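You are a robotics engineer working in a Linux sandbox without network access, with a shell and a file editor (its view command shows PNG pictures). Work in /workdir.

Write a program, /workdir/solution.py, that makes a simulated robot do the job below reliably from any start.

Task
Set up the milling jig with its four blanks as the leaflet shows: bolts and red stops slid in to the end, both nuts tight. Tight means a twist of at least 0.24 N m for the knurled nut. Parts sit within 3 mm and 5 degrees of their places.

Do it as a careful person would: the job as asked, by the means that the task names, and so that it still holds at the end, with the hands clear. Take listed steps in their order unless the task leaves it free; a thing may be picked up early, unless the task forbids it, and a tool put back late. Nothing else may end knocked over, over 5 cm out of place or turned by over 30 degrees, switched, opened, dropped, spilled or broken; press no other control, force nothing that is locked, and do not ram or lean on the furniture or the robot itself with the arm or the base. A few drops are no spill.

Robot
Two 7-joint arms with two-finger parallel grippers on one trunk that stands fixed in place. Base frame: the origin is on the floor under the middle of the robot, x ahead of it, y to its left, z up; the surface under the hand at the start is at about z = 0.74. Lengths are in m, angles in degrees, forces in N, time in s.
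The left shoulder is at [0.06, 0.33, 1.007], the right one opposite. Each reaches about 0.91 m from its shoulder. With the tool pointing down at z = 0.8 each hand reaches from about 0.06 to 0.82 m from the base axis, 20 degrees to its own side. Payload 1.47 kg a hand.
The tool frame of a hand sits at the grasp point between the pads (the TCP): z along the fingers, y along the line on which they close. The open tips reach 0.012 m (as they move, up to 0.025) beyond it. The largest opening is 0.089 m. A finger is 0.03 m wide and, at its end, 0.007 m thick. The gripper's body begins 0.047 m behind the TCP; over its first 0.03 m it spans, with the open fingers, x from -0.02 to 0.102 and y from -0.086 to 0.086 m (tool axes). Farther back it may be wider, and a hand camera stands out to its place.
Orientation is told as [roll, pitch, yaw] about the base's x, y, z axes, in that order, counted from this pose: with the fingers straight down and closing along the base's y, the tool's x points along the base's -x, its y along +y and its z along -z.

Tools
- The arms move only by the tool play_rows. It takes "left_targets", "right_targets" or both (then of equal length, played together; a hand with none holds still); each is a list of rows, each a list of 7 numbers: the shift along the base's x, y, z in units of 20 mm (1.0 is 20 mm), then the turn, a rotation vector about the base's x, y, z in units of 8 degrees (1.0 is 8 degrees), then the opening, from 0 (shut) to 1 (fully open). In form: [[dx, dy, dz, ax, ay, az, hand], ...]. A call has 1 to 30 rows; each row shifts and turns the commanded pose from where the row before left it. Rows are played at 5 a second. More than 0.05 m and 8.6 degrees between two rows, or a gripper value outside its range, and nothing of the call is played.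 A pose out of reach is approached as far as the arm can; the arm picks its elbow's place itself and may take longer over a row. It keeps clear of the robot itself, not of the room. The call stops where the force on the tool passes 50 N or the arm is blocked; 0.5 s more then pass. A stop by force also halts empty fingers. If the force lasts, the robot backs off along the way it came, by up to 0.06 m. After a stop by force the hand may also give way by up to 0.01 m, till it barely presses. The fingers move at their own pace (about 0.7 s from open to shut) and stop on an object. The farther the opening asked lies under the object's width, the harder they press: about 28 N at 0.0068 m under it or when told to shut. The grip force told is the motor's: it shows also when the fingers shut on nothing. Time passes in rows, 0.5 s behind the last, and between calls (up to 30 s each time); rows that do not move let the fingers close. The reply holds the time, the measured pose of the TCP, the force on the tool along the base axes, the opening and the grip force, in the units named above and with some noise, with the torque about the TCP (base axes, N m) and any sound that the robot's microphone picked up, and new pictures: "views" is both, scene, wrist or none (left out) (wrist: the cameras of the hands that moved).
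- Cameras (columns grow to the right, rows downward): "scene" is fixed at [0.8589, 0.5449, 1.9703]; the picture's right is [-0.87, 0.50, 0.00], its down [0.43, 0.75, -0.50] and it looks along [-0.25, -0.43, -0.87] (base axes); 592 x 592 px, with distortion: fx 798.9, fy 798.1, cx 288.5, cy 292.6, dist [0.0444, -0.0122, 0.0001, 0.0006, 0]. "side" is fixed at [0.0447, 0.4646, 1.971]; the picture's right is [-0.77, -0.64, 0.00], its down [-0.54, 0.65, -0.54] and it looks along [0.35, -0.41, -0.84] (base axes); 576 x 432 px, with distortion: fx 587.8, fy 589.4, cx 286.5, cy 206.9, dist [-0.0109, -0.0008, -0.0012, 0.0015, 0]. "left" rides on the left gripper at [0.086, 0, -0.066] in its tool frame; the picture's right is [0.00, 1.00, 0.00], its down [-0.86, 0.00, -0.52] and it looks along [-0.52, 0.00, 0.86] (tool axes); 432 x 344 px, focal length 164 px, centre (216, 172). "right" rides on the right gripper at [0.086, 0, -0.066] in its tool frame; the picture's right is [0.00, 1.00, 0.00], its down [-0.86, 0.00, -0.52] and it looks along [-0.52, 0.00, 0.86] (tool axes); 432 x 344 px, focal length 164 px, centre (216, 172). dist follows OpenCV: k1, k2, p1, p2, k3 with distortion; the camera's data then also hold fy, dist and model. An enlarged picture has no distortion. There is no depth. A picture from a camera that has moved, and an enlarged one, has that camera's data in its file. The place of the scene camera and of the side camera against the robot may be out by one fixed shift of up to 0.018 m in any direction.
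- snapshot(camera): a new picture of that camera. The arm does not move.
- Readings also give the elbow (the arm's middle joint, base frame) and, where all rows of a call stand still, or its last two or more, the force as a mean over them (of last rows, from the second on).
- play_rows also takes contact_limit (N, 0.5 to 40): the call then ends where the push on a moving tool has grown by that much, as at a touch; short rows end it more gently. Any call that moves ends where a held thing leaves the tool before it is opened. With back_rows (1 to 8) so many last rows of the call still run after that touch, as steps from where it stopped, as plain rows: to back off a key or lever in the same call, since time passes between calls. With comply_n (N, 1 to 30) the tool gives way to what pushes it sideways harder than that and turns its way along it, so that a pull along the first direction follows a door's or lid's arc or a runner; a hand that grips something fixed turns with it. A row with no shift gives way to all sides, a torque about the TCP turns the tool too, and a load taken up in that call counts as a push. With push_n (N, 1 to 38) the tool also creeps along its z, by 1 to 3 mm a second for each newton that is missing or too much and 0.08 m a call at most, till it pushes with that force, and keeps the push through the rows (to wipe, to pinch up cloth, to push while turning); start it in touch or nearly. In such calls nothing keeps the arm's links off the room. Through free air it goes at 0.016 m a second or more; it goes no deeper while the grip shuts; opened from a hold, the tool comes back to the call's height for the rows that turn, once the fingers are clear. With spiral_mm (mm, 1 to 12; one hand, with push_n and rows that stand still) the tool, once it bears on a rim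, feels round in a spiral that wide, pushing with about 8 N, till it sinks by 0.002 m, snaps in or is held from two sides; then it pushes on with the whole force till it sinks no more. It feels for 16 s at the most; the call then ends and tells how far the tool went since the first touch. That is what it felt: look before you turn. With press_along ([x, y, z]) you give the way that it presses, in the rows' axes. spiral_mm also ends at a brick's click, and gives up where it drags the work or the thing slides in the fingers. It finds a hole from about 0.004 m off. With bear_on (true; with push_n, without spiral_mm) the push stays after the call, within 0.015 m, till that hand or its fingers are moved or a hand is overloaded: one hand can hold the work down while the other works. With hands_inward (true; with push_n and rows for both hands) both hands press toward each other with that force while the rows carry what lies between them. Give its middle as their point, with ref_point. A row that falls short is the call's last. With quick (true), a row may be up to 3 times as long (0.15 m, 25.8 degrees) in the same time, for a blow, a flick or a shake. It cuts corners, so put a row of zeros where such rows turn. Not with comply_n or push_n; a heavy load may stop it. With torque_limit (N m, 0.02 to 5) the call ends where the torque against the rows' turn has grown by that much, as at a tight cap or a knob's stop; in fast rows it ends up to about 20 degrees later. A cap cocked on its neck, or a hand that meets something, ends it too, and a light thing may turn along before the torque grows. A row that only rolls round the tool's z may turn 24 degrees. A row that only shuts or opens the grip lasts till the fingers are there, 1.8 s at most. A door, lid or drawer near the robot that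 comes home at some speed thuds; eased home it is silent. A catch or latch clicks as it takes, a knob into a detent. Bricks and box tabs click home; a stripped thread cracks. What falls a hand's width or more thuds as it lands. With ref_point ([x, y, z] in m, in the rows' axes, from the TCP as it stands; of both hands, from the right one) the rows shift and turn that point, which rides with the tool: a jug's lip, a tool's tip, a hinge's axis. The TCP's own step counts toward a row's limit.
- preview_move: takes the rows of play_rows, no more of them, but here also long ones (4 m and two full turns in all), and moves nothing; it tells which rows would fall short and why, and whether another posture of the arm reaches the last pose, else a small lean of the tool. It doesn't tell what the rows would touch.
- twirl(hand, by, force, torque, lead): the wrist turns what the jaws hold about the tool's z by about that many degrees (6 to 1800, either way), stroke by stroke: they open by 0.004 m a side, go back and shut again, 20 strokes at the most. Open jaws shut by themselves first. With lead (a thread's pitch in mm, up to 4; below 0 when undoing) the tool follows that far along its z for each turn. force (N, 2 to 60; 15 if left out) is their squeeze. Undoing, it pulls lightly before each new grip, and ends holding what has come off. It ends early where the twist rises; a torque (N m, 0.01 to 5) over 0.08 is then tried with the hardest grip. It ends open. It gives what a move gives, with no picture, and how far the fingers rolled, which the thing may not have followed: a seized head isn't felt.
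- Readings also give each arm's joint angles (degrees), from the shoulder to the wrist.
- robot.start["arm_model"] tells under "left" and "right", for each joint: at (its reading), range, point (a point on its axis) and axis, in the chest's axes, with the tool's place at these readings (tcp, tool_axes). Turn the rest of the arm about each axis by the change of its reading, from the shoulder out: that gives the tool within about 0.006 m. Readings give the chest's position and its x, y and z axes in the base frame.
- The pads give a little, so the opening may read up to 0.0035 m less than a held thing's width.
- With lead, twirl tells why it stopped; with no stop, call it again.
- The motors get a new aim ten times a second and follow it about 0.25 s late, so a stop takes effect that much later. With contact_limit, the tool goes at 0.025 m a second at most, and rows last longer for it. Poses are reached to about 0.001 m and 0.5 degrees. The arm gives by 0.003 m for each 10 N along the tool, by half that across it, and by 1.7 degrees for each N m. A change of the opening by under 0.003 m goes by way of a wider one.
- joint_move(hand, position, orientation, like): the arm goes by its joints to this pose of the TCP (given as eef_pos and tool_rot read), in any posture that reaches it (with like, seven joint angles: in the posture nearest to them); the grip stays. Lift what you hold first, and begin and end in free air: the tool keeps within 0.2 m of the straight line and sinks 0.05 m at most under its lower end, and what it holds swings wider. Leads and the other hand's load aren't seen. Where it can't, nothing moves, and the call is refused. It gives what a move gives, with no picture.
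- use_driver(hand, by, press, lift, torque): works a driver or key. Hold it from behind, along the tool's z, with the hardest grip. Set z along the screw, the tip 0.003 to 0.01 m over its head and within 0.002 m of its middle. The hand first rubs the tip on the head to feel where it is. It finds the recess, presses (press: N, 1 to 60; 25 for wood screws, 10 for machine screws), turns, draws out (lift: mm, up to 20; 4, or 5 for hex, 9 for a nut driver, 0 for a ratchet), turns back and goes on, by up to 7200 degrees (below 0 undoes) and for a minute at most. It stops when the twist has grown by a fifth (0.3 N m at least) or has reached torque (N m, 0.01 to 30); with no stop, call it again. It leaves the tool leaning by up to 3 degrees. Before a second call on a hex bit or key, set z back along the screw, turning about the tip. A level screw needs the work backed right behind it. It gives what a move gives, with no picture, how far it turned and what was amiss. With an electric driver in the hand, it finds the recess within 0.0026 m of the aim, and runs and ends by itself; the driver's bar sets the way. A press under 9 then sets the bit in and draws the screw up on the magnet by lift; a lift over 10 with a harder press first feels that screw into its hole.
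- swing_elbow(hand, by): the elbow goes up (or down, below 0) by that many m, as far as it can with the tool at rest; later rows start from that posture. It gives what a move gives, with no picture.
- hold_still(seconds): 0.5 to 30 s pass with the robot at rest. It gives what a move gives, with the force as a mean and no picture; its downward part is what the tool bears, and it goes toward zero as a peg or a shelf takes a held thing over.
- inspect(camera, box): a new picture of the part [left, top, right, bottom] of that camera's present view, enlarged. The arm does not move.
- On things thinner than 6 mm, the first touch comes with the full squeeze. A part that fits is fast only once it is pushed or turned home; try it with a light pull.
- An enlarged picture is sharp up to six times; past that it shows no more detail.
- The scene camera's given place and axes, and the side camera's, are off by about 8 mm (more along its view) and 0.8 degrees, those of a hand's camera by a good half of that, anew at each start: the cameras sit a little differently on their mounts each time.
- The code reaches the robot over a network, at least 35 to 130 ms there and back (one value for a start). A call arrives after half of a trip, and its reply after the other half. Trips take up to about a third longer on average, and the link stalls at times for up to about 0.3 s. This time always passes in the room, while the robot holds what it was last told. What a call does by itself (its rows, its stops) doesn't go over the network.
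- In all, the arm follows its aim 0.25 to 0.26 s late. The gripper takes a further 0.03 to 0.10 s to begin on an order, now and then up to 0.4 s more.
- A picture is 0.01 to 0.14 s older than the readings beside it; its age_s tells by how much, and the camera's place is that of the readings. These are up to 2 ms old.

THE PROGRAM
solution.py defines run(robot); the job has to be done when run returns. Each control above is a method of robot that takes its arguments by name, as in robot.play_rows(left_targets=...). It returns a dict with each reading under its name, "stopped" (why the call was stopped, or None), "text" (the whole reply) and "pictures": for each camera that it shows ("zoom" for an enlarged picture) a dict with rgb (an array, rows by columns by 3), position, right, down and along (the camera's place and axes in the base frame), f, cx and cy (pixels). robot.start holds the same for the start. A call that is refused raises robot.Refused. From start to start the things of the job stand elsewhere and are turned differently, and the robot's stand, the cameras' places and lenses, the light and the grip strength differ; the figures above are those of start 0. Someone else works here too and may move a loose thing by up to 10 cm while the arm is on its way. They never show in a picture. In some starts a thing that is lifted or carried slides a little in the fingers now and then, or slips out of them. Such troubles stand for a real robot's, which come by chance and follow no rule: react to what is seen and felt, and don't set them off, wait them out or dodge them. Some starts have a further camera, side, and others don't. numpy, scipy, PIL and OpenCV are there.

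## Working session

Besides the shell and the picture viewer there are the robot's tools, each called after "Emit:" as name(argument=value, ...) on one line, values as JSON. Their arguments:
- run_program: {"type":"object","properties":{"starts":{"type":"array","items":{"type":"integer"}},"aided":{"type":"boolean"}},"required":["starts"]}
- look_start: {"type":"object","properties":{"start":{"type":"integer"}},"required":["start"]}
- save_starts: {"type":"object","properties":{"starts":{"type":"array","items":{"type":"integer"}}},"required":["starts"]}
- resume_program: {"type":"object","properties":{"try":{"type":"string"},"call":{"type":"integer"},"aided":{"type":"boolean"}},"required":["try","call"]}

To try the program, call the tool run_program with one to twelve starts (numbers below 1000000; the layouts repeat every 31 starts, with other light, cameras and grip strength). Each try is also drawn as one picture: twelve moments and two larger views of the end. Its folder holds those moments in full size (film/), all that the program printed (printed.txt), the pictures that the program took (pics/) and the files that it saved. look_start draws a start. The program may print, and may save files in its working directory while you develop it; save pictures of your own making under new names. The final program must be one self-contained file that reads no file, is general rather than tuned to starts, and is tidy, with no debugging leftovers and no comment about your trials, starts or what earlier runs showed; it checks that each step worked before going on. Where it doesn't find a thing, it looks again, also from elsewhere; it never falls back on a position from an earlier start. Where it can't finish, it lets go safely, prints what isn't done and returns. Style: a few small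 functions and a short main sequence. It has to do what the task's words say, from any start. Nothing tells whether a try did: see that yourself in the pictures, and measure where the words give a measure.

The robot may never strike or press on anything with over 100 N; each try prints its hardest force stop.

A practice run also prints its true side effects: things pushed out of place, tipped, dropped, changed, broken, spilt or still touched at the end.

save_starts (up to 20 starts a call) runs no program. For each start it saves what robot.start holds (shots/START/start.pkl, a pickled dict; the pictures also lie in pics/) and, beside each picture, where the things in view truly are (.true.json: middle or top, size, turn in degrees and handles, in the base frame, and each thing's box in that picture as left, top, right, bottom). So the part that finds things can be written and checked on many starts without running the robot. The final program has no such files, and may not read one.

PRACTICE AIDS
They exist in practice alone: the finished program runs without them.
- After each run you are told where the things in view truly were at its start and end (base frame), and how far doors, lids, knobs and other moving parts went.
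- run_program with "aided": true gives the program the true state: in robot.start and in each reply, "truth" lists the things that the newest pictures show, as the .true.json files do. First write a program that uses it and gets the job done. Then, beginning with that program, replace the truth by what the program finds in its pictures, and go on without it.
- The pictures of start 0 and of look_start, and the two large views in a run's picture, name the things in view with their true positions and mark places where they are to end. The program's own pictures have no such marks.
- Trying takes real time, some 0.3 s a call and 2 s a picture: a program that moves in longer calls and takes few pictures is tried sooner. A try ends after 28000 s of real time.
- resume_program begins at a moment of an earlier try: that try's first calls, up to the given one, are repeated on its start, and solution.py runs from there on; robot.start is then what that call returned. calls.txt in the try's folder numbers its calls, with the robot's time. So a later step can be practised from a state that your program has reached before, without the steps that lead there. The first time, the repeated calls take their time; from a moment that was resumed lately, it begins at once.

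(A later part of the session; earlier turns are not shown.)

```bash
cd /workdir && cat src/e_plan.py src/g_main.py
```

```text
# ---------------------------------------------------------------- planning

GAP = 0.005         # air between each finger and a part before the grip
CRUISE = 0.145      # all but the leaflet is lower than this
AMPLE = 0.007       # more room than this is no better
STYLES = sorted(product((0, 12, 24, 36), (0, -0.005, 0.005, -0.01, 0.01)),
                key=lambda style: style[0] / 12000 + abs(style[1]) / 5)       # lean, and shift along the pads


@dataclass(eq=False)
class Seat(Thing):
    """A part where it is to end, and the pose at which the last, straight part of its way begins."""
    entry: np.ndarray

    @property
    def path(self):
        shares = spaced(0, 1, 0.25) if apart(self.pose, self.entry) > 0.01 else [1]
        return [self.entry + share * (self.pose - self.entry) for share in shares]


@dataclass
class Plan:
    merit: float
    room: float
    arm: Arm
    part: Thing
    grasp: np.ndarray       # the tool in the part's frame
    width: float
    seat: Seat
    turn: float             # of the part in its seat


def seats(jig):
    """The seats in the order of the leaflet."""
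    def slid(shape, x, y, half):
        return Seat(shape, jig @ at(x, y, APRON), jig @ at(MOUTH - half - 0.005, y, APRON))

    def lowered(shape, x, y, z, rim, yaw=0):
        return Seat(shape, jig @ at(x, y, z, yaw), jig @ at(x, y, rim + 0.004, yaw))

    return ([slid(BOLT, 0, y, 0.014) for y in SLOTS] + [slid(STOP, -0.0365, y, 0.0225) for y in SLOTS]
            + [lowered(PIN, PIN_HOLE, 0, APRON, PLATE)]
            + [lowered(LINER, 0, y, APRON, PLATE) for y in BORES]
            + [lowered(BLANK, 0, y, APRON, 0.054) for y in BORES]
            + [lowered(CLAMP, 0, y, 0.082, 0.12, 90) for y in SLOTS]
            + [lowered(WASHER, 0, y, 0.096, 0.12) for y in SLOTS]
            + [lowered(NUT, 0, y, 0.104, 0.12) for y in SLOTS])


def grasps(shape, lean, shift):
    """For each turn of the hand about a part: the tool in the part's frame, and the part's width."""
    x, z = shape.grip
    height = max(z, 0.001 + 0.015 * np.sin(np.radians(lean)))
    if height + shift * np.tan(np.radians(lean)) > z + 0.0025:
        return {}
    turns = range(0, 360, 90 if len(shape.widths) > 1 else 10)
    widths = {turn: shape.widths[turn // 90 % len(shape.widths)] for turn in turns}
    return {turn: (at(x, 0, height, turn) @ tool_at(shift, 0, 0, 0, lean) @ at(z=-tip_depth(width)), width)
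            for turn, width in widths.items()}


@cache
def hand_bounds(width):
    fingers = finger(width)
    low, high = (np.array([getattr(box, end) for box in fingers + HAND]) for end in ("low", "high"))
    high[:len(fingers), 1] += GAP
    return low.T[..., None], high.T[..., None]


def clearance(tool, width, points):
    """How near the hand comes to those points that are not under its fingertips."""
    lowest = tool[2, 3] + tool[2, 2] * tip_depth(width) - 0.015 * abs(tool[2, 0])
    local = tool[:3, :3].T @ (points[points[:, 2] > lowest - 0.001] - tool[:3, 3]).T
    local[1] = abs(local[1])
    local = local[:, None, (local[1] < 0.09) & (local[0] > -0.07) & (local[0] < 0.12)]
    low, high = hand_bounds(width)
    return np.maximum(low - local, local - high).max(0).min(initial=1.0)


def overhead(tool, hang):
    """The pose above this one in which all that hangs so far under the tool clears the parts."""
    return raised(tool, max(0, TABLE + CRUISE + hang - tool[2, 3]))


def in_front(tool, jig):
    """This pose, drawn back from the leaflet."""
    return at(x=min(0, jig[0, 3] + 0.08 - tool[0, 3])) @ tool


def obstacles(bench, pose, *but):
    points = np.vstack([thing.skin for thing in bench.things(*but)])
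    return points[norm(points[:, :2] - pose[:2, 3], axis=1) < 0.06 + 1.5 * (points[:, 2] - TABLE)]


def room(bench, arm, poses, grasp, width, points):
    """The least room of an arm that comes down to the first of a part's poses and goes through the rest."""
    above = overhead(poses[0] @ grasp, grasp[2, 3])
    tools = [pose @ grasp for pose in poses] + [in_front(above, bench.jig)]
    if any(arm.slack(tool) < 0.006 for tool in (above, tools[0], *tools[-2:])):
        return -1.0
    return min(AMPLE, *(clearance(tool, width, points) for tool in tools))


def best_plan(bench, parts, seat=None, styles=STYLES, but=None):
    """The best way to take one of these parts, and to bring it to the seat if one is given."""
    shape, best, least_cost = parts[0].shape, Plan(-1, -1, *[None] * 6), 1
    points = {thing: obstacles(bench, thing.pose, thing, but) for thing in parts + [seat] if thing}
    for lean, shift in styles:
        cost, options = lean / 12000 + abs(shift) / 5, grasps(shape, lean, shift)
        if AMPLE - cost <= best.room - least_cost:
            break
        for arm in bench.arms:
            def ways(thing, poses):
                rooms = {turn: room(bench, arm, poses, *option, points[thing]) for turn, option in options.items()}
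                return [(turn, value, arm.winding(poses[0] @ options[turn][0]))
                        for turn, value in rooms.items() if value > -1]

            puts = ways(seat, seat.path) if seat else [(0, AMPLE, 180)]
            takes = [(part, *way) for part in parts if puts for way in ways(part, [part.pose])]
            waking = 0.0005 * (apart(arm.pose, arm.home) < 0.02)
            for (part, a, take, first), (b, put, last) in product(takes, puts):
                turning = abs(first - 180) + abs(last - 180) / 2 + abs(first - last)
                crossing = max(0, -arm.side * part.pose[1, 3] - 0.1)
                merit = min(take, put) - cost - turning / 500000 - crossing / 200 - waking
                if merit > best.merit and not (seat and shape.period and (b - a) % shape.period):
                    best, least_cost = Plan(merit, min(take, put), arm, part, *options[a], seat, b - a), cost
    return best


def free_spots(bench, part, near):
    """Places on the table before the jig with room around them, the nearest first."""
    others = KDTree(np.vstack([thing.skin[:, :2] for thing in bench.things(part)]))
    spots = [at(bench.jig[0, 3] - x, y, TABLE) for x in (0.17, 0.21, 0.25, 0.29) for y in spaced(-0.3, 0.3, 0.04)]
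    return sorted((spot for spot in spots if others.query(spot[:2, 3])[0] > 0.07), key=lambda spot: apart(spot, near))


def plan_aside(bench, part, seat=None):
    """A way to set a part down on a free spot, from which it can then go to the seat if one is given."""
    enough, best = min(0.005, best_plan(bench, [part]).room - 0.001), None
    for spot in free_spots(bench, part, at(0.5, (part.pose[1, 3] + (seat or part).pose[1, 3]) / 4)):
        for turn in range(0, part.shape.period or 1, 30):
            pose = spot @ at(yaw=turn)
            if seat and best_plan(bench, [Thing(part.shape, pose)], seat, STYLES[:1], but=part).room < 0.002:
                continue
            plan = best_plan(bench, [part], Seat(part.shape, pose, raised(pose, 0.006)), but=part)
            best = plan if best is None or plan.merit > best.merit else best
            if best.room >= enough:
                return best
    return best


def plan_release(bench):
    """A way to set the load down on a free spot, as it is held."""
    arm = bench.arm
    part, grasp = Thing(arm.load.shape, arm.pose @ arm.load.pose), inv(arm.load.pose)
    for spot, turn in product(free_spots(bench, part, arm.pose), sorted(range(-180, 180, 30), key=abs)):
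        pose = spot @ at(yaw=angles(part.pose)[0] + turn)
        space = room(bench, arm, [pose], grasp, arm.width, obstacles(bench, pose))
        if space > 0.002:
            return Plan(space, space, arm, part, grasp, arm.width, Seat(part.shape, pose, raised(pose, 0.01)), 0)
    raise Trouble(f"there is no free spot for the {part.shape.name}")


def must_go_first(bench, seat, part):
    """A loose part that stands in the way to a seat, or that can't be taken once the seat is filled."""
    way = KDTree(Thing(seat.shape, seat.entry).skin)
    now, later = bench.imagined([]), bench.imagined([], [seat])
    for other in bench.loose:
        high = other.skin[other.skin[:, 2] > seat.entry[2, 3] + 0.001]
        if other is part or apart(other.pose, seat.pose) > 0.16:
            continue
        if len(high) and way.query(high)[0].min() < 0.015:
            return other
        left = best_plan(later, [other]).room
        if left < 0.003 and left < best_plan(now, [other]).room - 0.001:
            return other


def detours(bench, parts, seat, styles):
    """Moves that may make more room, each with the room that it has and makes."""
    easiest = best_plan(bench, parts)
    if easiest.arm:
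        yield plan_aside(bench, easiest.part, seat), AMPLE
    for other in bench.loose:
        if other not in parts and any(apart(other.pose, thing.pose) < 0.13 for thing in parts + [seat]):
            rest = bench.imagined(part for part in bench.loose if part is not other)
            made = max(best_plan(rest, parts, seat, styles).room,
                       best_plan(rest, parts).room if easiest.room < 0.003 else -1)
            if made > easiest.room + 0.001 or easiest.room >= 0.003:
                yield plan_aside(bench, other), made


def next_plan(bench, seat):
    """The next move toward filling a seat: straight there, or first onto a free spot."""
    parts = [part for part in bench.loose if part.shape is seat.shape]
    if not parts:
        raise Trouble(f"no {seat.shape.name} is to be seen")
    styles = STYLES[:1] if seat.shape is NUT else STYLES
    plan = best_plan(bench, parts, seat, styles)
    first = must_go_first(bench, seat, plan.part)
    if first:
        plan = plan_aside(bench, first, seat if first in parts else None) or plan
    elif plan.room < 0.003:
        best = plan.room + 0.001
        for detour, made in detours(bench, parts, seat, styles):
            if detour and min(detour.room, made) > best:
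                plan, best = detour, min(detour.room, made) + 0.001
            if best > 0.004:
                break
    if plan.room < -0.003:
        raise Trouble(f"no hand gets at a {seat.shape.name}")
    return plan


# ---------------------------------------------------------------- the job

def sweep(arm, x):
    """Wide pictures of an arm's half of the table, looking outward and then inward."""
    views = []
    for yaw, ahead, ys in ((90, 0.61, (0.05, 0.28, 0.5)), (270, 0.45, (0.5, 0.28, 0.05))):
        for y in ys:
            arm.move(tool_at(ahead + x, arm.side * y, 1.0, arm.side * yaw))
            views.append(arm.look())
    return views


def close_ups(arm, jig):
    """Pictures of the jig from three sides."""
    views, point = [], apply(jig, [-0.01, 0.08 * arm.side, PLATE])
    for yaw, lean in ((270, 0), (180, 15), (90, 0)):
        arm.move(aimed(point, arm.side * yaw, lean, 0.215))
        views.append(arm.look_at(point, 0.095))
    return views


def get_bearings(bench, arm):
    """Find the jig and calibrate an arm's camera on it; the answer is the wide pictures taken."""
    wide, jig = [], bench.jig
    for x in (0, -0.08, 0.05):
        wide += sweep(arm, x)
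        arm.bias = np.mean([view.bias for view in wide], axis=0)
        if bench.jig is None:
            jig = find_jig(wide)
        if jig is not None:
            close = close_ups(arm, jig)
            calibrate(arm, close + wide, jig)
            KEEP[arm.name], KEEP["cal" + arm.name] = wide, close  # DBG
            log("calibrated", arm.name, arm.bias * 1000, arm.mount[:3, 3] * 1000, angles(arm.mount), (inv(arm.frame) @ jig)[:3, 3] * 1000, angles(arm.frame), [quality([view], JIG_TOP, jig) for view in close])  # DBG
            arm.move(raised(arm.pose, 0.06))
            if min(quality([view], JIG_TOP, jig) for view in close) > 0.55:
                bench.jig = jig
                return wide
    raise Trouble(f"the {arm.name} camera doesn't find the jig")


def survey(bench):
    """Find the jig and all that stands around it."""
    left, right = bench.arms
    right.move(right.home)
    bench.arm = left
    views = get_bearings(bench, left)
    left.move(left.home)
    bench.arm, right.frame = right, left.frame
    views += get_bearings(bench, right)
    pickle.dump(({k: [vdict(v) for v in vs] for k, vs in KEEP.items()}, bench.jig), open("views.pkl", "wb"))  # DBG
    bench.furniture = find_furniture(views, bench.jig)
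    bench.scan(views)
    log("missing", [(s.name, bench.missing(s)) for s in PARTS if bench.missing(s)])  # DBG


def look_around(bench):
    """Look from one place after another, the nearest first, till no part is missing."""
    spots = [at(x, y) for x, y in product((0.36, 0.52, 0.68), spaced(-0.54, 0.54, 0.18))]
    views = [bench.arm.look()]
    bench.scan(views)
    for spot in sorted(spots, key=lambda spot: apart(spot, bench.arm.pose)):
        if not any(bench.missing(shape) for shape in PARTS):
            return
        arm = bench.arm if bench.arm.side * spot[1, 3] > -0.1 else bench.arms[bench.arm.side > 0]
        pose = tool_at(*spot[:2, 3], 0.96, arm.bearing(spot) + 120)
        if arm.slack(pose) > 0.01 and spot[0, 3] < bench.jig[0, 3] + 0.1:
            call_on(bench, arm)
            travel(bench, pose)
            views.append(arm.look())
            bench.scan(views[-3:])
    log("missing", [(s.name, bench.missing(s)) for s in PARTS if bench.missing(s)])  # DBG


def free_hand(bench):
    """Set down what the hand holds, and lift it clear."""
    arm = bench.arm
    if arm.load:
        set_down(bench, plan_release(bench))
    elif arm.asked == 0:
        arm.grip(min(FULL_OPENING, arm.opening + 2 * GAP))
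    arm.move(overhead(arm.pose, 0.06))


def fill(bench, seat):
    """Bring a part into its seat, setting aside what is in the way."""
    for _ in range(6):
        if seat in bench.mounted:
            break
        save_state(bench)  # DBG
        plan = next_plan(bench, seat)
        log("PLAN", describe(plan), "" if plan.seat is seat else "ASIDE")  # DBG
        take(bench, plan)
        (mount if plan.seat is seat else set_down)(bench, plan)
    else:
        raise Trouble(f"there is no room for a {seat.shape.name}")
    if seat.shape is NUT:
        tighten(bench, seat)
    confirm(bench, seat)


def persist(bench, step, *arguments):
    """Do a step; after a trouble, free the hand, look around and try again."""
    for attempt in range(4):
        try:
            if attempt:
                free_hand(bench)
                look_around(bench)
            return step(bench, *arguments)
        except Trouble as trouble:
            print(f"Trouble: {trouble}")
            log("TROUBLE", trouble)  # DBG
            last = trouble
            if str(trouble).count("slipped"): dump("slip", bench.arm.look())  # DBG
            if str(trouble).startswith("no ") and attempt > 1: break  # DBG
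    raise last


def park(bench):
    """Leave both hands empty and at home."""
    try:
        free_hand(bench)
        travel(bench, bench.arm.home)
    except Trouble as trouble:
        print(f"The {bench.arm.name} hand is not at home: {trouble}")


def run(robot):
    bench = Bench(robot)
    try:
        survey(bench)
        for seat in seats(bench.jig):
            persist(bench, fill, seat)
        print("The jig is set up.")
    except Trouble as trouble:
        left = [seat.shape.name for seat in seats(np.eye(4))[len(bench.mounted):]]
        print(f"Not done, as {trouble}. Still to be mounted: {', '.join(left) or 'nothing'}.")
    if bench.jig is not None:
        park(bench)
```

```bash
cd /workdir && cat src/f_act.py; cat dev/logs.py; cat build.sh
```

```text
# ---------------------------------------------------------------- handling

TORQUE = 0.35       # N m, for the nuts
PITCH = 1.5         # mm, of their thread
THREAD = 0.008      # a nut stands this far over its seat where its thread begins


def hang(arm):
    """How far the fingers and their load reach under the TCP."""
    depth = 0.027
    if arm.load:
        depth = max(depth, -(arm.load.skin @ arm.pose[2, :3]).min())
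    return depth


def travel(bench, goal):
    """Go up, over and down to a pose, passing in front of the leaflet."""
    arm = bench.arm
    up, over = overhead(arm.pose, hang(arm)), overhead(goal, hang(arm))
    stops = [arm.pose]
    for pose in (up, in_front(up, bench.jig), in_front(over, bench.jig), over):
        if norm(pose - stops[-1]) > 0.004:
            stops.append(pose)
    arm.move(*stops[1:])
    arm.reach(over)
    arm.reach(goal)


def call_on(bench, arm):
    """Send the other arm home, and give this one a good posture."""
    if bench.arm is not arm:
        travel(bench, bench.arm.home)
        bench.arm = arm
    if abs(arm.read("joint angles")[2]) > 50:
        arm.move(overhead(arm.pose, 0.1), overhead(in_front(arm.pose, bench.jig), 0.1))
        arm.straighten_elbow()


def measure(bench, part, flips=(0,)):
    """Look closely at a part that rests on something; the answer is its pose, or None."""
    view = bench.arm.look_at(part.middle, max(0.04, 0.7 * part.shape.height))
    others = bench.things(part)
    turns = [a + b for a in flips for b in (-6, 0, 6)] if part.shape.period else [0]
    pose, score = locate([view], part.shape, part.pose, 0.006, turns, others)
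    log("   measure", part.shape.name, (pose - part.pose)[:3, 3] * 1000, angles(inv(part.pose) @ pose)[0], score)  # DBG
    dump("measure_" + part.shape.name, view, (part.shape, pose, others))  # DBG
    return pose if score > 0.35 else None


def approach(bench, plan):
    """Bring the open fingers over a part, and make sure that it and its neighbours are as planned."""
    arm, part, before = plan.arm, plan.part, plan.part.pose
    call_on(bench, arm)
    arm.asked = plan.width + 2 * GAP
    travel(bench, overhead(before @ plan.grasp, hang(arm)))
    bench.scan([arm.look()])
    if part.pose is not before:
        raise Trouble(f"a {part.shape.name} has been moved")
    if room(bench, arm, [before], plan.grasp, plan.width, obstacles(bench, before, part)) < plan.room - 0.003:
        raise Trouble(f"something new stands beside a {part.shape.name}")
    arm.move(raised(before @ plan.grasp, part.shape.height - part.shape.grip[1] + 0.02))
    pose = measure(bench, part, range(0, part.shape.period, 180))
    if pose is None:
        bench.loose.remove(part)
        raise Trouble(f"a {part.shape.name} is no longer where it was")
    part.pose = pose
    space = room(bench, arm, [pose], plan.grasp, plan.width, obstacles(bench, pose, part))
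    if abs(angles(inv(before) @ pose)[0]) > 30 or space < min(0.002, plan.room - 0.002):
        raise Trouble(f"the way to a {part.shape.name} is not as planned")


def grasp_part(plan):
    """Come down around a part and shut the fingers on it; a washer is so low that they go down to the table."""
    arm, part, name = plan.arm, plan.part, plan.part.shape.name
    tool = part.pose @ plan.grasp
    arm.reach(raised(tool, part.shape.height - part.shape.grip[1] + 0.004))
    arm.feel(arm.way_to(raised(tool, -0.006 if part.shape is WASHER else 0)), 3)
    if arm.way_to(tool)[2] < -0.003:
        raise Trouble(f"the fingers met something on the way to a {name}")
    arm.grip(0)
    if abs(arm.opening - plan.width + 0.001) > 0.0035:
        raise Trouble(f"the fingers missed a {name}")
    held = inv(arm.pose) @ part.pose
    middle = apply(held, [part.shape.grip[0], 0, part.shape.grip[1]])
    arm.load, arm.width = Thing(part.shape, at(y=-middle[1]) @ held), plan.width


def take(bench, plan):
    approach(bench, plan)
    grasp_part(plan)
    bench.loose.remove(plan.part)


def check_load(arm, view):
    """Measure how the load sits in the fingers: as it was taken, slid along them, or also tilted."""
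    shape, tool = arm.load.shape, arm.pose
    x, y, z = tool[:3, :3].T
    expected, pads, none = tool @ arm.load.pose, tool @ at(z=tip_depth(arm.width) - 0.008), np.zeros(3)
    spun = [expected @ at(yaw=turn) for turn in (range(-24, 25, 12) if shape is BOLT else [0])]
    tilted = [pads @ at(pitch=angle) @ inv(pads) @ pose for pose in spun for angle in range(-24, 25, 4)]
    twists = [np.r_[x, none], np.r_[y, none]] + [np.r_[none, expected[:3, 2]]] * bool(shape.period)
    down = expected[:3, 2]
    fits = []
    for doubt, guesses, axes, span, more in ((0, spun, [x, y], 0.002, []),
                                             (0.05, spun, [x, down], 0.014, [np.r_[down, none]]),
                                             (0.12, tilted, [x, z], 0.014, [np.r_[z, none], np.r_[none, y]])):
        for guess in search([view], shape, guesses, axes, span, 0.001):
            pose = refine([view], shape, guess, np.array(twists + more))
            sideways = abs(x @ (pose @ inv(expected) @ pads - pads)[:3, 3])
            fits.append((quality([view], shape, pose) - doubt - 0.1 * ramp(sideways, 0.001, 0.003), pose))
            log2("      fit", doubt, (inv(tool) @ (pose - expected))[:3, 3] * 1000, angles(inv(expected) @ pose), fits[-1][0])  # DBG
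    score, pose = max(fits, key=lambda fit: fit[0])
    log("   hold", shape.name, (inv(tool) @ (pose - expected))[:3, 3] * 1000, angles(inv(expected) @ pose), [max(f[0] for f in part) for part in np.array_split(np.array(fits, object), [min(3, len(spun)), 2 * min(3, len(spun))])])  # DBG
    dump("hold_" + shape.name, view, (shape, pose), (shape, expected))  # DBG
    if score < 0.2:
        raise Trouble(f"a {shape.name} isn't seen in the fingers")
    arm.load.pose = inv(tool) @ pose


def sight(bench, seat):
    """Measure the load and its seat in one picture; the answer is how far the seat lies from where it was thought."""
    arm = bench.arm
    load = Thing(arm.load.shape, arm.pose @ arm.load.pose)
    view = arm.look_at((load.middle + seat.entry[:3, 3]) / 2 - 0.01 * UP, 0.07)
    check_load(arm, view)
    load.pose = arm.pose @ arm.load.pose
    others = bench.things()[1:] + [load]
    jig = refine([view], JIG_TOP, bench.jig, SHIFT_AND_TURN, others, reaches=(7, 4, 3, 2))
    shift = jig @ inv(bench.jig) if quality([view], JIG_TOP, jig, others) > 0.5 else np.eye(4)
    log("   jig", (shift @ seat.entry - seat.entry)[:3, 3] * 1000, angles(shift)[0], quality([view], JIG_TOP, jig, others))  # DBG
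    items = [(load.shape, load.pose), (JIG_TOP, jig, others)]  # DBG
    if seat.shape in (CLAMP, WASHER, NUT):
        end = shift @ raised(seat.entry, -0.004)
        pose, score = locate([view], BOLT_END, end, 0.003, others=[load], step=0.0005)
        log("   bolt end", (pose - end)[:3, 3] * 1000, score)  # DBG
        items.append((BOLT_END, pose, [load]))  # DBG
        if score > 0.3:
            shift = pose @ inv(end) @ shift
    dump("sight_" + seat.shape.name, view, *items)  # DBG
    return shift


def slide_in(arm, entry, end):
    """Set the load on the apron and push it along the slot; where it meets the mouth, try beside that."""
    arm.move(raised(entry, 0.006))
    if not arm.feel(-0.014 * UP, 2.5):
        return False
    log("   apron", arm.way_to(entry) * -1000)  # DBG
    along = (end - entry)[:3, 3] / apart(entry, end)
    across, press = np.cross(UP, along), -0.0012 * UP
    for sidestep in (0, 0, 0.0006, -0.0006, 0.0012, -0.0012):
        arm.regrip(press + across * (arm.way_to(end) @ across + sidestep))
        touched = arm.feel(along * (arm.way_to(end) @ along + 0.006), 7)
        log("   slid to", (arm.pose - end)[:3, 3] * 1000)  # DBG
        if touched and apart(arm.pose, end) < 0.004:
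            return True
        arm.feel(along * (arm.way_to(entry) @ along) - press, 20)
    if apart(arm.pose, entry) > 0.004:
        arm.load = None
        raise Trouble("a part is stuck in its slot")
    return False


def lower_in(arm, entry, end):
    """Lower the load into its hole, or over its bolt; where it stays on the rim, feel round for the way."""
    arm.move(entry)
    for attempt in range(3):
        if attempt == 2:
            arm.play([arm.row()] * 2, push_n=12, spiral_mm=3, press_along=[0, 0, -1])
            log("   SPIRAL to", (arm.pose - end)[:3, 3] * 1000)  # DBG
        arm.feel(UP * (arm.way_to(end)[2] - 0.006), 12)
        log("   lowered to", (arm.pose - end)[:3, 3] * 1000)  # DBG
        if arm.way_to(end)[2] > -0.002:
            return True
    arm.feel(UP * arm.way_to(entry)[2], 20)
    return False


def twirl(arm, by):
    """Turn a nut on its bolt; the answer is whether the twist rose to the full torque."""
    arm.load = None
    stopped = arm.call("twirl", hand=arm.name, by=by, force=15, torque=TORQUE, lead=PITCH)
    arm.asked = arm.opening
    return "torque asked for" in (stopped or "")


def start_nut(arm, entry, end):
    """Set the nut on its bolt and turn it till the thread has taken."""
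    if not lower_in(arm, entry, raised(end, THREAD)):
        return False
    twirl(arm, 400)
    return True


def let_go(bench):
    arm = bench.arm
    arm.load = None
    arm.grip(arm.width + 2 * GAP)
    arm.move(overhead(raised(arm.pose, 0.03), hang(arm)))


def mount(bench, plan):
    """Bring the load into its seat."""
    arm, seat, turn = plan.arm, plan.seat, at(yaw=plan.turn)
    fit = {BOLT: slide_in, STOP: slide_in, NUT: start_nut}.get(seat.shape, lower_in)
    for _ in range(3):
        back = at(x=-0.025 if seat.shape is CLAMP else 0)
        travel(bench, raised(seat.entry @ turn @ inv(arm.load.pose) @ back, 0.03))
        shift = sight(bench, seat)
        if fit(arm, *(shift @ pose @ turn @ inv(arm.load.pose) for pose in (seat.entry, seat.pose))):
            bench.mounted.append(seat)
            return let_go(bench)
    raise Trouble(f"a {seat.shape.name} doesn't go into its place")


def set_down(bench, plan):
    """Set the load down on a free spot."""
    arm, part = plan.arm, Thing(plan.seat.shape, plan.seat.pose @ at(yaw=plan.turn))
    travel(bench, raised(part.pose @ inv(arm.load.pose), 0.035))
    check_load(arm, arm.look_at(apply(arm.pose, arm.load.middle), 0.06))
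    end = part.pose @ inv(arm.load.pose)
    arm.move(raised(end, 0.008))
    arm.feel(arm.way_to(raised(end, -0.008)), 4)
    log("   set down", (arm.pose - end)[:3, 3] * 1000)  # DBG
    bench.loose.append(part)
    let_go(bench)


def tighten(bench, seat):
    """Run a nut down its bolt till it is tight, and try the torque once more."""
    plan = best_plan(bench, [seat], styles=STYLES[:1])
    arm, tool, tight = plan.arm, seat.pose @ plan.grasp, 0
    call_on(bench, arm)
    arm.asked, arm.width = plan.width + 2 * GAP, plan.width
    travel(bench, raised(tool, 0.025))
    for _ in range(7):
        arm.move(tool_at(*tool[:3, 3], angles(arm.pose @ DOWN)[0]))
        tight = tight + 1 if twirl(arm, 1800) else 0
        if tight == 2:
            return let_go(bench)
    raise Trouble("a nut doesn't get tight")


def misfit(seat, pose):
    """How far a part is from its seat, as a share of what is allowed."""
    turn = abs(angles(inv(seat.pose) @ pose)[0]) if seat.shape is CLAMP else 0
    play = 0.002 if seat.shape in (CLAMP, WASHER) else 0       # they go along with the loose bolt
    return max(apart(seat.pose, pose) / (0.003 + play), turn / 5)


def confirm(bench, seat):
    """Look whether a part sits right, from a second side if the first leaves a doubt."""
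    arm, pose = bench.arm, measure(bench, seat)
    for winding in (150, 240):
        if pose is not None and misfit(seat, pose) < 0.8:
            return
        yaw = winding + arm.bearing(seat.pose)
        travel(bench, overhead(tool_at(*seat.pose[:3, 3], yaw), hang(arm)))
        pose = measure(bench, seat)
    if pose is None or misfit(seat, pose) > 1:
        raise Trouble(f"a {seat.shape.name} doesn't sit right")


# ---- dev only
import pickle, time, os
np.set_printoptions(precision=4, suppress=True, linewidth=200)
LOG = []; T0 = time.time()
CLOCK = [0.0, 0]
def _fmt(a):
    if isinstance(a, (float, np.floating)): return "%.4g" % a
    if isinstance(a, (list, tuple)): return "[" + " ".join(_fmt(x) for x in a) + "]"
    return str(a)
def log2(*a):
    s = "%5.0f %4.0f %4.0f " % (CLOCK[0], time.time() - T0, time.process_time()) + " ".join(_fmt(x) for x in a)
    LOG.append(s)
    if os.environ.get("VERB"): print(s)
    else:
        with open("log.txt", "a") as f: f.write(s + "\n")
def log(*a):
    log2(*a)
    if not os.environ.get("VERB") and os.environ.get("SHOW"): print(LOG[-1])
def log_call(arm, control, options):
    r = arm.reply; CLOCK[0] = r["clock"]
    o = {k: (len(v) if k.endswith("targets") else v) for k, v in options.items() if k not in ("position", "orientation", "like")}
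    p = arm.pose
    log2("      .", control, o, (p[:3, 3] * 1000).round(1), angles(p @ DOWN).round(1), "F", arm.read("ft_force"), "M", arm.read("moment"), "o", arm.opening, "j", arm.read("joint angles").round().astype(int), (r["stopped"] or "").replace("the twist at the wrist rose to the torque asked for", "TIGHT").replace("the force on the tool changed by as much as was asked; the commanded pose now lies on the row's line, as far along as the tool got", "TOUCH"))
    extra = [l for l in r["text"].split("\n") if not l.startswith(("left_", "right_", "clock", "chest", "left joints allow", "right joints allow", "stopped in")) and l.strip()]
    extra = [l for l in extra if not l.startswith(("stopped: the twist",))]
    if extra: log2("        |", " | ".join(extra)[:500])
def draw(v, items, scale=2):
    im = cv2.resize((255 * (v.rgb[..., ::-1] / 255.) ** .7).astype(np.uint8), None, fx=scale, fy=scale, interpolation=cv2.INTER_CUBIC)
    for k, it in enumerate(items):
        for p in v.edges(*it)[1]:
            x, y = ((p + .5) * scale).astype(int); im[y, x] = ((0, 255, 0), (255, 0, 255), (0, 255, 255))[k % 3]
    return im
def vdict(v):
    return dict(arm=v.arm.name, rgb=v.rgb, f=v.f, centre=v.centre, told=v.told, opening=2 * v.fingers[0].low[1], mount=v.arm.mount, frame=v.arm.frame, wood=v.arm.wood)
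def dump(tag, v, *items):
    CLOCK[1] += 1
    name = "d%03d_%s" % (CLOCK[1], tag)
    pass
    pickle.dump((vdict(v), [(i[0].name if i[0] not in (JIG_TOP, BOLT_END) else "jig_top" if i[0] is JIG_TOP else "bolt_end", i[1], [(o.shape.name, o.pose) for o in (i[2] if len(i) > 2 else [])]) for i in items]), open(name + ".pkl", "wb"))
    log2("      pic", name)
KEEP = {}
RESUME = LIMIT = None
def describe(p):
    T = p.part.pose @ p.grasp; G = p.seat.pose @ at(yaw=p.turn) @ p.grasp
    return '%-6s %-5s room %4.1f from %s yaw %4.0f lean %2.0f w %.0f shift %.0f psi %3.0f -> %s yaw %4.0f psi %3.0f' % (p.part.shape.name, p.arm.name, p.room * 1000, p.part.pose[:2, 3].round(3), angles(T @ DOWN)[0], tilt(T @ DOWN), p.width * 1000, 1000 * norm((p.grasp @ at(z=tip_depth(p.width)))[:2, 3] - [p.part.shape.grip[0], 0]), p.arm.winding(T), p.seat.pose[:2, 3].round(3), angles(G @ DOWN)[0], p.arm.winding(G))
def save_state(b):
    t = max(a.reply["clock"] for a in b.arms)
    L = lambda X: [(k.shape.name, k.pose) for k in X]
    pickle.dump((b.jig, L(b.furniture), L(b.loose), L(b.mounted), [(a.mount, a.frame, a.wood, a.asked, a.bias) for a in b.arms]), open("state_%07.1f.pkl" % t, "wb"))
def load_state(b):
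    if RESUME is None or b.arms[0].reply["clock"] < 1: return False
    b.jig, F, L, M, A = pickle.loads(RESUME)
    b.furniture, b.loose, b.mounted = ([Thing(globals()[n.upper()], p) for n, p in X] for X in (F, L, M))
    for a, x in zip(b.arms, A): a.mount, a.frame, a.wood, a.asked, a.bias = x
    b.arm = max(b.arms, key=lambda a: apart(a.pose, a.home))
    return True
_survey, _seats, SKIP = survey, seats, [0]
def survey(bench):
    if load_state(bench): SKIP[0] = len(bench.mounted)
    else: _survey(bench)
def seats(jig):
    return _seats(jig)[SKIP[0]:LIMIT]
#!/bin/bash
# ./build.sh [state.pkl] -> dev solution ; ./build.sh final -> clean solution
cd /workdir
if [ "$1" = final ]; then
  cat src/[a-h]_*.py | grep -v '# DBG$' > solution.py
else
  cat src/[a-h]_*.py dev/logs.py > solution.py
  [ -n "$1" ] && python -c "print('RESUME =',repr(open('$1','rb').read()))" >> solution.py
  [ -n "$2" ] && echo "LIMIT = $2" >> solution.py
fi
python -c "import ast;ast.parse(open('solution.py').read())"; wc solution.py
```

```bash
cd /workdir && ls runs/019_start5 | head -100; sed -n 1,400p runs/019_start5/log.txt | grep -v scatter | awk '$1>120 && $1<215' | cut -c1-260
```

```text
calls.txt
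d001_measure_bolt.pkl
d002_hold_bolt.pkl
d003_sight_bolt.pkl
d004_measure_bolt.pkl
d005_measure_bolt.pkl
d006_hold_bolt.pkl
d007_sight_bolt.pkl
d008_slip.pkl
film
film.png
log.txt
pics
printed.txt
solution.py
state_00077.3.pkl
state_00153.6.pkl
state_00276.2.pkl
state_00361.5.pkl
views.pkl
  122  212   44       . play_rows {'right_targets': 5} [462.  -13.6 848.5] [-109.8   -0.1   -0. ] F [-0.3 -1.  -0.8] M [-0.02 -0.01 -0.04] o 0.01 j [ 53  17 -15 116   6  48 -35] 
  122  213   45       fit 0 [-0.0396  0.2601  0.    ] [0.5921 0.     0.    ] 0.6716
  122  213   45       fit 0 [-0.0429  0.2417  0.    ] [ 0.4262  0.     -0.    ] 0.6694
  122  213   45       fit 0 [-0.0395  0.2606 -0.    ] [0.6285 0.     0.    ] 0.6736
  122  213   45       fit 0.05 [ 0.7199  0.0908 -0.7152] [0.7833 0.     0.    ] 0.6208
  122  214   45       fit 0.05 [ 0.416   0.1783 -0.4587] [ 0.7542  0.     -0.    ] 0.6317
  122  214   45       fit 0.05 [ 0.7138  0.0847 -0.71  ] [0.7333 0.     0.    ] 0.62
  122  215   46       fit 0.12 [-0.0766  0.1919  0.8123] [ 0.4575  0.3472 -0.9334] 0.5653
  122  215   46       fit 0.12 [-0.0968  0.2061  0.8363] [ 0.5059  0.3446 -0.9389] 0.5675
  122  215   46       fit 0.12 [-2.5642  0.0635  2.4369] [-1.2592 -2.1208  5.6672] 0.4941
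  122  215   46    hold bolt [-0.0395  0.2606 -0.    ] [0.6285 0.     0.    ] [0.6736 0.6317 0.5675]
  122  215   46       pic d002_hold_bolt
  122  215   46    jig [ 0.1452  0.1018 -0.0349] 0.04897 0.8751
  122  215   46       pic d003_sight_bolt
  124  217   46       . play_rows {'right_targets': 2} [461.8 -13.5 824.4] [-110.3   -0.1   -0. ] F [ 0.9  0.1 -0.7] M [ 0.   -0.04 -0.01] o 0.01 j [ 52  20 -14 117   7  44 -35] 
  126  219   46       . play_rows {'right_targets': 10, 'contact_limit': 2.5} [462.7 -13.3 817.6] [-110.3   -0.    -0. ] F [ 0.4 -0.2 -0.5] M [ 0.01 -0.04  0.  ] o 0.01 j [ 52  21 -14 117   7  43 -36] stopped in row 7 (right hand): TOUCH
  126  219   46    apron [ 0.2567  0.115  -0.5944]
  128  221   46       . play_rows {'right_targets': 5} [462.3 -13.6 817.5] [-110.3   -0.    -0. ] F [-0.9  0.4  2.2] M [-0.01  0.04 -0.01] o 0.01 j [ 52  21 -14 117   7  43 -36] 
  130  224   46       . play_rows {'right_targets': 19, 'contact_limit': 7} [468.  -13.8 817.5] [-110.1   -0.2   -0.1] F [-0.4  0.5  2.9] M [ 0.04  0.02 -0.05] o 0.01 j [ 51  21 -14 116   7  44 -36] stopped in row 8 (right hand): TOUCH
  130  224   46    slid to [-72.1727  -0.6139  -0.6865]
  132  226   46       . play_rows {'right_targets': 5, 'contact_limit': 20} [460.7 -14.  817.6] [-110.1   -0.1   -0. ] F [ 1.1 -0.2  0.5] M [-0.01 -0.07 -0.04] o 0.01 j [ 52  20 -14 117   7  43 -36] 
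  134  228   46       . play_rows {'right_targets': 5} [460.6 -14.  817.6] [-110.1   -0.1   -0.1] F [-1.2 -0.4  2.5] M [-0.04  0.06 -0.02] o 0.01 j [ 52  20 -14 117   7  43 -36] 
  136  230   46       . play_rows {'right_targets': 19, 'contact_limit': 7} [466.9 -13.5 817.6] [-110.    -0.1   -0. ] F [-2.8 -0.7  4. ] M [-0.02  0.03 -0.02] o 0.01 j [ 51  21 -14 116   7  44 -36] stopped in row 8 (right hand): TOUCH
  136  230   46    slid to [-73.2757  -0.3245  -0.5883]
  137  232   46       . play_rows {'right_targets': 4, 'contact_limit': 20} [461.5 -14.2 817.5] [-110.1   -0.1   -0. ] F [0.1 0.5 0.7] M [ 0.    0.01 -0.01] o 0.01 j [ 52  20 -14 117   7  43 -36] 
  139  234   46       . play_rows {'right_targets': 5} [461.6 -13.3 817.4] [-110.4   -0.2   -0. ] F [ 0.3 -0.6  2.8] M [-0.04  0.03  0.  ] o 0.01 j [ 52  21 -14 117   7  43 -35] 
  141  236   46       . play_rows {'right_targets': 19, 'contact_limit': 7} [466.9 -12.7 817.4] [-110.2   -0.4   -0.3] F [-2.3 -1.6  2.8] M [-0.03  0.03  0.01] o 0.01 j [ 51  22 -13 116   7  44 -36] stopped in row 7 (right hand): TOUCH
  141  236   46    slid to [-73.2831   0.4753  -0.7889]
  142  237   46       . play_rows {'right_targets': 4, 'contact_limit': 20} [461.2 -13.3 817.4] [-110.2   -0.2    0.2] F [-0.5  0.2  0.3] M [-0.01 -0.02 -0.01] o 0.01 j [ 52  20 -13 117   7  43 -35] 
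  144  238   46       . play_rows {'right_targets': 5} [461.3 -13.6 817.4] [-110.2   -0.1    0.1] F [0.1 1.4 2.3] M [ 0.03  0.03 -0.06] o 0.01 j [ 51  20 -13 117   7  43 -35] 
  151  244   46       . play_rows {'right_targets': 19, 'contact_limit': 7} [540.7 -14.  817.4] [-110.2   -0.2    0.1] F [-2.  -0.1  3.5] M [ 0.    0.03 -0.01] o 0.01 j [ 45  31 -13 101   8  49 -41] stopped in row 19 (right hand): TOUCH
  151  244   46    slid to [ 0.5328 -0.8126 -0.7835]
  152  245   46       . play_rows {'right_targets': 1} [540.6 -14.2 817.3] [-110.2   -0.2    0.1] F [-1.1 -0.4 -0.2] M [ 0.    0.02 -0.01] o 0.0199 j [ 45  31 -13 101   8  49 -41] 
  154  246   46       . play_rows {'right_targets': 5} [541.4 -14.3 911.2] [-110.2   -0.2    0.1] F [-0.6  0.1  0.2] M [ 0.01 -0.03  0.03] o 0.0199 j [ 44  24 -13  95   6  62 -39] 
  154  248   46    measure bolt [ 0.2918 -0.2167  0.    ] -4.741e-08 0.5723
  154  248   46       pic d004_measure_bolt
  154  248   47 PLAN bolt   right room  7.0 from [ 0.685 -0.408] yaw  175 lean  0 w 10 shift 0 psi 181 -> [ 0.542 -0.194] yaw  170 psi 154 
  158  250   47       . play_rows {'right_targets': 14} [ 685.5 -408.5  911.1] [175.2  -0.1  -0.2] F [ 0.   0.1 -0.5] M [ 0.03 -0.01 -0.01] o 0.0199 j [ 15  37 -31  79  20  69 -12] 
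  158  252   47    gone []
  159  253   47       . play_rows {'right_targets': 2} [ 686.1 -408.1  884. ] [175.2  -0.1  -0.2] F [ 0.3  0.1 -0.8] M [-0.05  0.03  0.01] o 0.0199 j [ 15  39 -30  81  20  66 -13] 
  159  254   48    measure bolt [-0.3251 -0.2372  0.    ] 1.807 0.7402
  159  254   48       pic d005_measure_bolt
  160  255   48       . play_rows {'right_targets': 2} [ 685.6 -408.9  867.7] [176.6   0.2   0.2] F [1.4 0.  0.5] M [-0.02 -0.01  0.02] o 0.0199 j [ 16  40 -31  83  22  63 -15] 
  166  258   48       . play_rows {'right_targets': 18, 'contact_limit': 3} [ 684.9 -407.5  799.7] [176.6   0.2   0.2] F [-0.2  0.   0.9] M [0.02 0.   0.  ] o 0.0199 j [ 15  44 -28  86  24  55 -16] 
  167  260   48       . play_rows {'right_targets': 1} [ 686.1 -407.4  799.9] [176.6   0.3   0.2] F [0.3 0.1 0.4] M [ 0.02 -0.06  0.02] o 0.01 j [ 15  45 -28  86  24  55 -16] 
  171  264   48       . play_rows {'right_targets': 16} [ 463.8 -193.3  944.1] [170.2   0.4   0.2] F [ 0.3  0.  -1.6] M [0.02 0.04 0.03] o 0.0092 j [ 43  -8 -23 128  -4  59  33] 
  173  266   48       . play_rows {'right_targets': 5} [ 468.  -193.4  859.8] [170.2   0.9  -0.1] F [-0.8  0.6 14.8] M [-0.05  0.04  0.01] o 0.0092 j [ 42   1 -22 135   0  43  30] 
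  174  267   48       . play_rows {'right_targets': 2} [ 464.6 -193.6  848.4] [170.1   0.4   0.1] F [ 2.2  0.7 12.6] M [ 0.04 -0.04  0.01] o 0.0092 j [ 42   2 -22 136   1  42  29] 
  174  268   48       fit 0 [-0.968   0.2042  0.    ] [13.1905  0.      0.    ] 0.008784
  174  268   48       fit 0 [2.3645 0.7596 0.    ] [0.8131 0.     0.    ] 0.03085
  174  268   48       fit 0 [-1.0041  0.0896 -0.    ] [23.2046  0.      0.    ] 0.01502
  174  268   48       fit 0.05 [ 6.2046 -0.9754 15.1163] [9.0254 0.     0.    ] 0.208
  174  268   48       fit 0.05 [ 9.4004 -0.9542 11.8482] [-15.3016   0.       0.    ] 0.1672
  174  268   48       fit 0.05 [ 6.9594 -1.0409 14.4706] [3.2518 0.     0.    ] 0.2032
  174  269   49       fit 0.12 [ 5.1128 -1.1239 16.7948] [9.604  2.7615 1.1485] 0.1676
  174  269   49       fit 0.12 [ 5.6912 -0.4439 16.7368] [-12.3826   2.3347  -0.069 ] 0.1132
  174  269   49       fit 0.12 [ 1.798  -0.2738 27.3212] [ 3.257  -3.8036 -0.9927] 0.3708
  174  269   49    hold bolt [ 1.798  -0.2738 27.3212] [ 3.257  -3.8036 -0.9927] [0.03085 0.208 0.3708]
  174  269   49       pic d006_hold_bolt
  174  269   49    jig [ 0.3882 -0.139   0.4405] -0.0395 0.8604
  174  269   49       pic d007_sight_bolt
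  176  272   49       . play_rows {'right_targets': 2} [ 464.5 -197.   848. ] [167.2  -4.2   0.1] F [1.  0.3 5.2] M [ 0.08 -0.06 -0.02] o 0.0092 j [ 41   4 -23 132   5  47  28] 
  177  274   49       . play_rows {'right_targets': 10, 'contact_limit': 2.5} [ 463.9 -197.2  848.3] [167.2  -4.1   0.1] F [ 0.1 -0.1 -1.2] M [ 0.03 -0.07 -0.03] o 0.0092 j [ 40   4 -23 132   5  47  28] stopped in row 3 (right hand): TOUCH
  177  274   49    apron [-1.7917 -0.472   0.8058]
  179  275   49       . play_rows {'right_targets': 5} [ 463.2 -197.5  848.1] [167.2  -3.9   0.7] F [-0.5 -1.2  3.6] M [-0.07 -0.02  0.01] o 0.0092 j [ 41   4 -23 132   4  48  28] 
  183  279   49       . play_rows {'right_targets': 19, 'contact_limit': 7} [ 507.4 -200.   842.7] [167.3  -5.2   2. ] F [-0.4  0.  -0.5] M [ 0.03 -0.02 -0.01] o 0.0092 j [ 38  14 -22 122   8  52  24] stopped in row 11 (right hand): TOUCH
  183  279   49    slid to [-39.3432  -4.4598  -4.8305]
  188  283   49       . play_rows {'right_targets': 17, 'contact_limit': 20} [ 468.  -199.7  844. ] [167.3  -5.2   2. ] F [ 0.6  0.1 -0.3] M [-0.01 -0.03  0.  ] o 0.0092 j [ 40   7 -22 130   5  49  28] 
  189  285   49       . play_rows {'right_targets': 5} [ 467.9 -196.1  843. ] [167.4  -5.2   2.1] F [0.5 0.1 0.4] M [ 0.   -0.01  0.  ] o 0.0002 j [ 40   7 -22 130   5  49  28] 
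  189  285   49 TROUBLE a bolt slipped out of the right hand
  189  286   49       pic d008_slip
  190  287   49       . play_rows {'right_targets': 1} [ 467.9 -196.2  843.1] [167.3  -5.2   2. ] F [ 0.8  0.1 -0.8] M [ 0.03  0.01 -0.03] o 0.0102 j [ 40   7 -22 130   5  49  28] 
  192  288   49       . play_rows {'right_targets': 5} [ 467.5 -196.1  945. ] [167.3  -5.2   2. ] F [ 0.  -0.2 -0.1] M [ 0.01  0.04 -0.01] o 0.0102 j [ 40  -2 -21 122   0  66  32] 
  192  290   50    gone []
  192  291   51    seen bolt [ 0.4072 -0.1777] 46.71 0.08828
  195  293   51       . play_rows {'right_targets': 7} [ 520.4 -231.9  959.4] [133.1  -0.   -0. ] F [ 0.   0.1 -0.6] M [ 0.    0.   -0.01] o 0.0102 j [ 35   0 -23 117   0  62  60] 
  195  295   52    gone []
  195  297   53    seen bolt [ 0.3965 -0.1644] 35.15 0.006109
  199  299   53       . play_rows {'right_targets': 6} [ 358.9 -231.3  960.2] [139.9  -0.1  -0. ] F [-0.8  0.4 -0.6] M [ 0.03 -0.05  0.01] o 0.0102 j [ 38 -32 -16 146  -9  65  68] 
  199  302   54    gone []
  199  304   56    seen bolt [ 0.408  -0.1776] 57.1 0.08057
  199  304   56    seen bolt [ 0.1793 -0.0948] 122.5 0.04677
  199  305   56    seen bolt [0.2867 0.0577] 82.83 0.1113
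  205  308   56       . play_rows {'right_targets': 8} [520.7 -76.4 958.6] [149.9  -0.2   0.2] F [-0.2  0.4  0.4] M [ 0.01  0.03 -0.01] o 0.0102 j [ 43  12 -15 104   4  65  58] 
  205  311   58    gone []
  205  312   59    seen bolt [ 0.4082 -0.1682] 35.34 0.03922
  205  312   59    seen bolt [0.2963 0.0652] 60.73 -0.09446
  210  316   59       . play_rows {'right_targets': 6} [359.8 -77.7 961. ] [161.7  -0.    0. ] F [ 0.3 -1.4  0.3] M [-0.01  0.04  0.02] o 0.0102 j [ 52 -14 -11 132  -3  62  62] 
  210  320   61    gone []
  210  321   62    seen bolt [ 0.1805 -0.0111] 150.4 0.1558
  210  322   63    seen bolt [ 0.408  -0.1668] 45.88 0.05349
```

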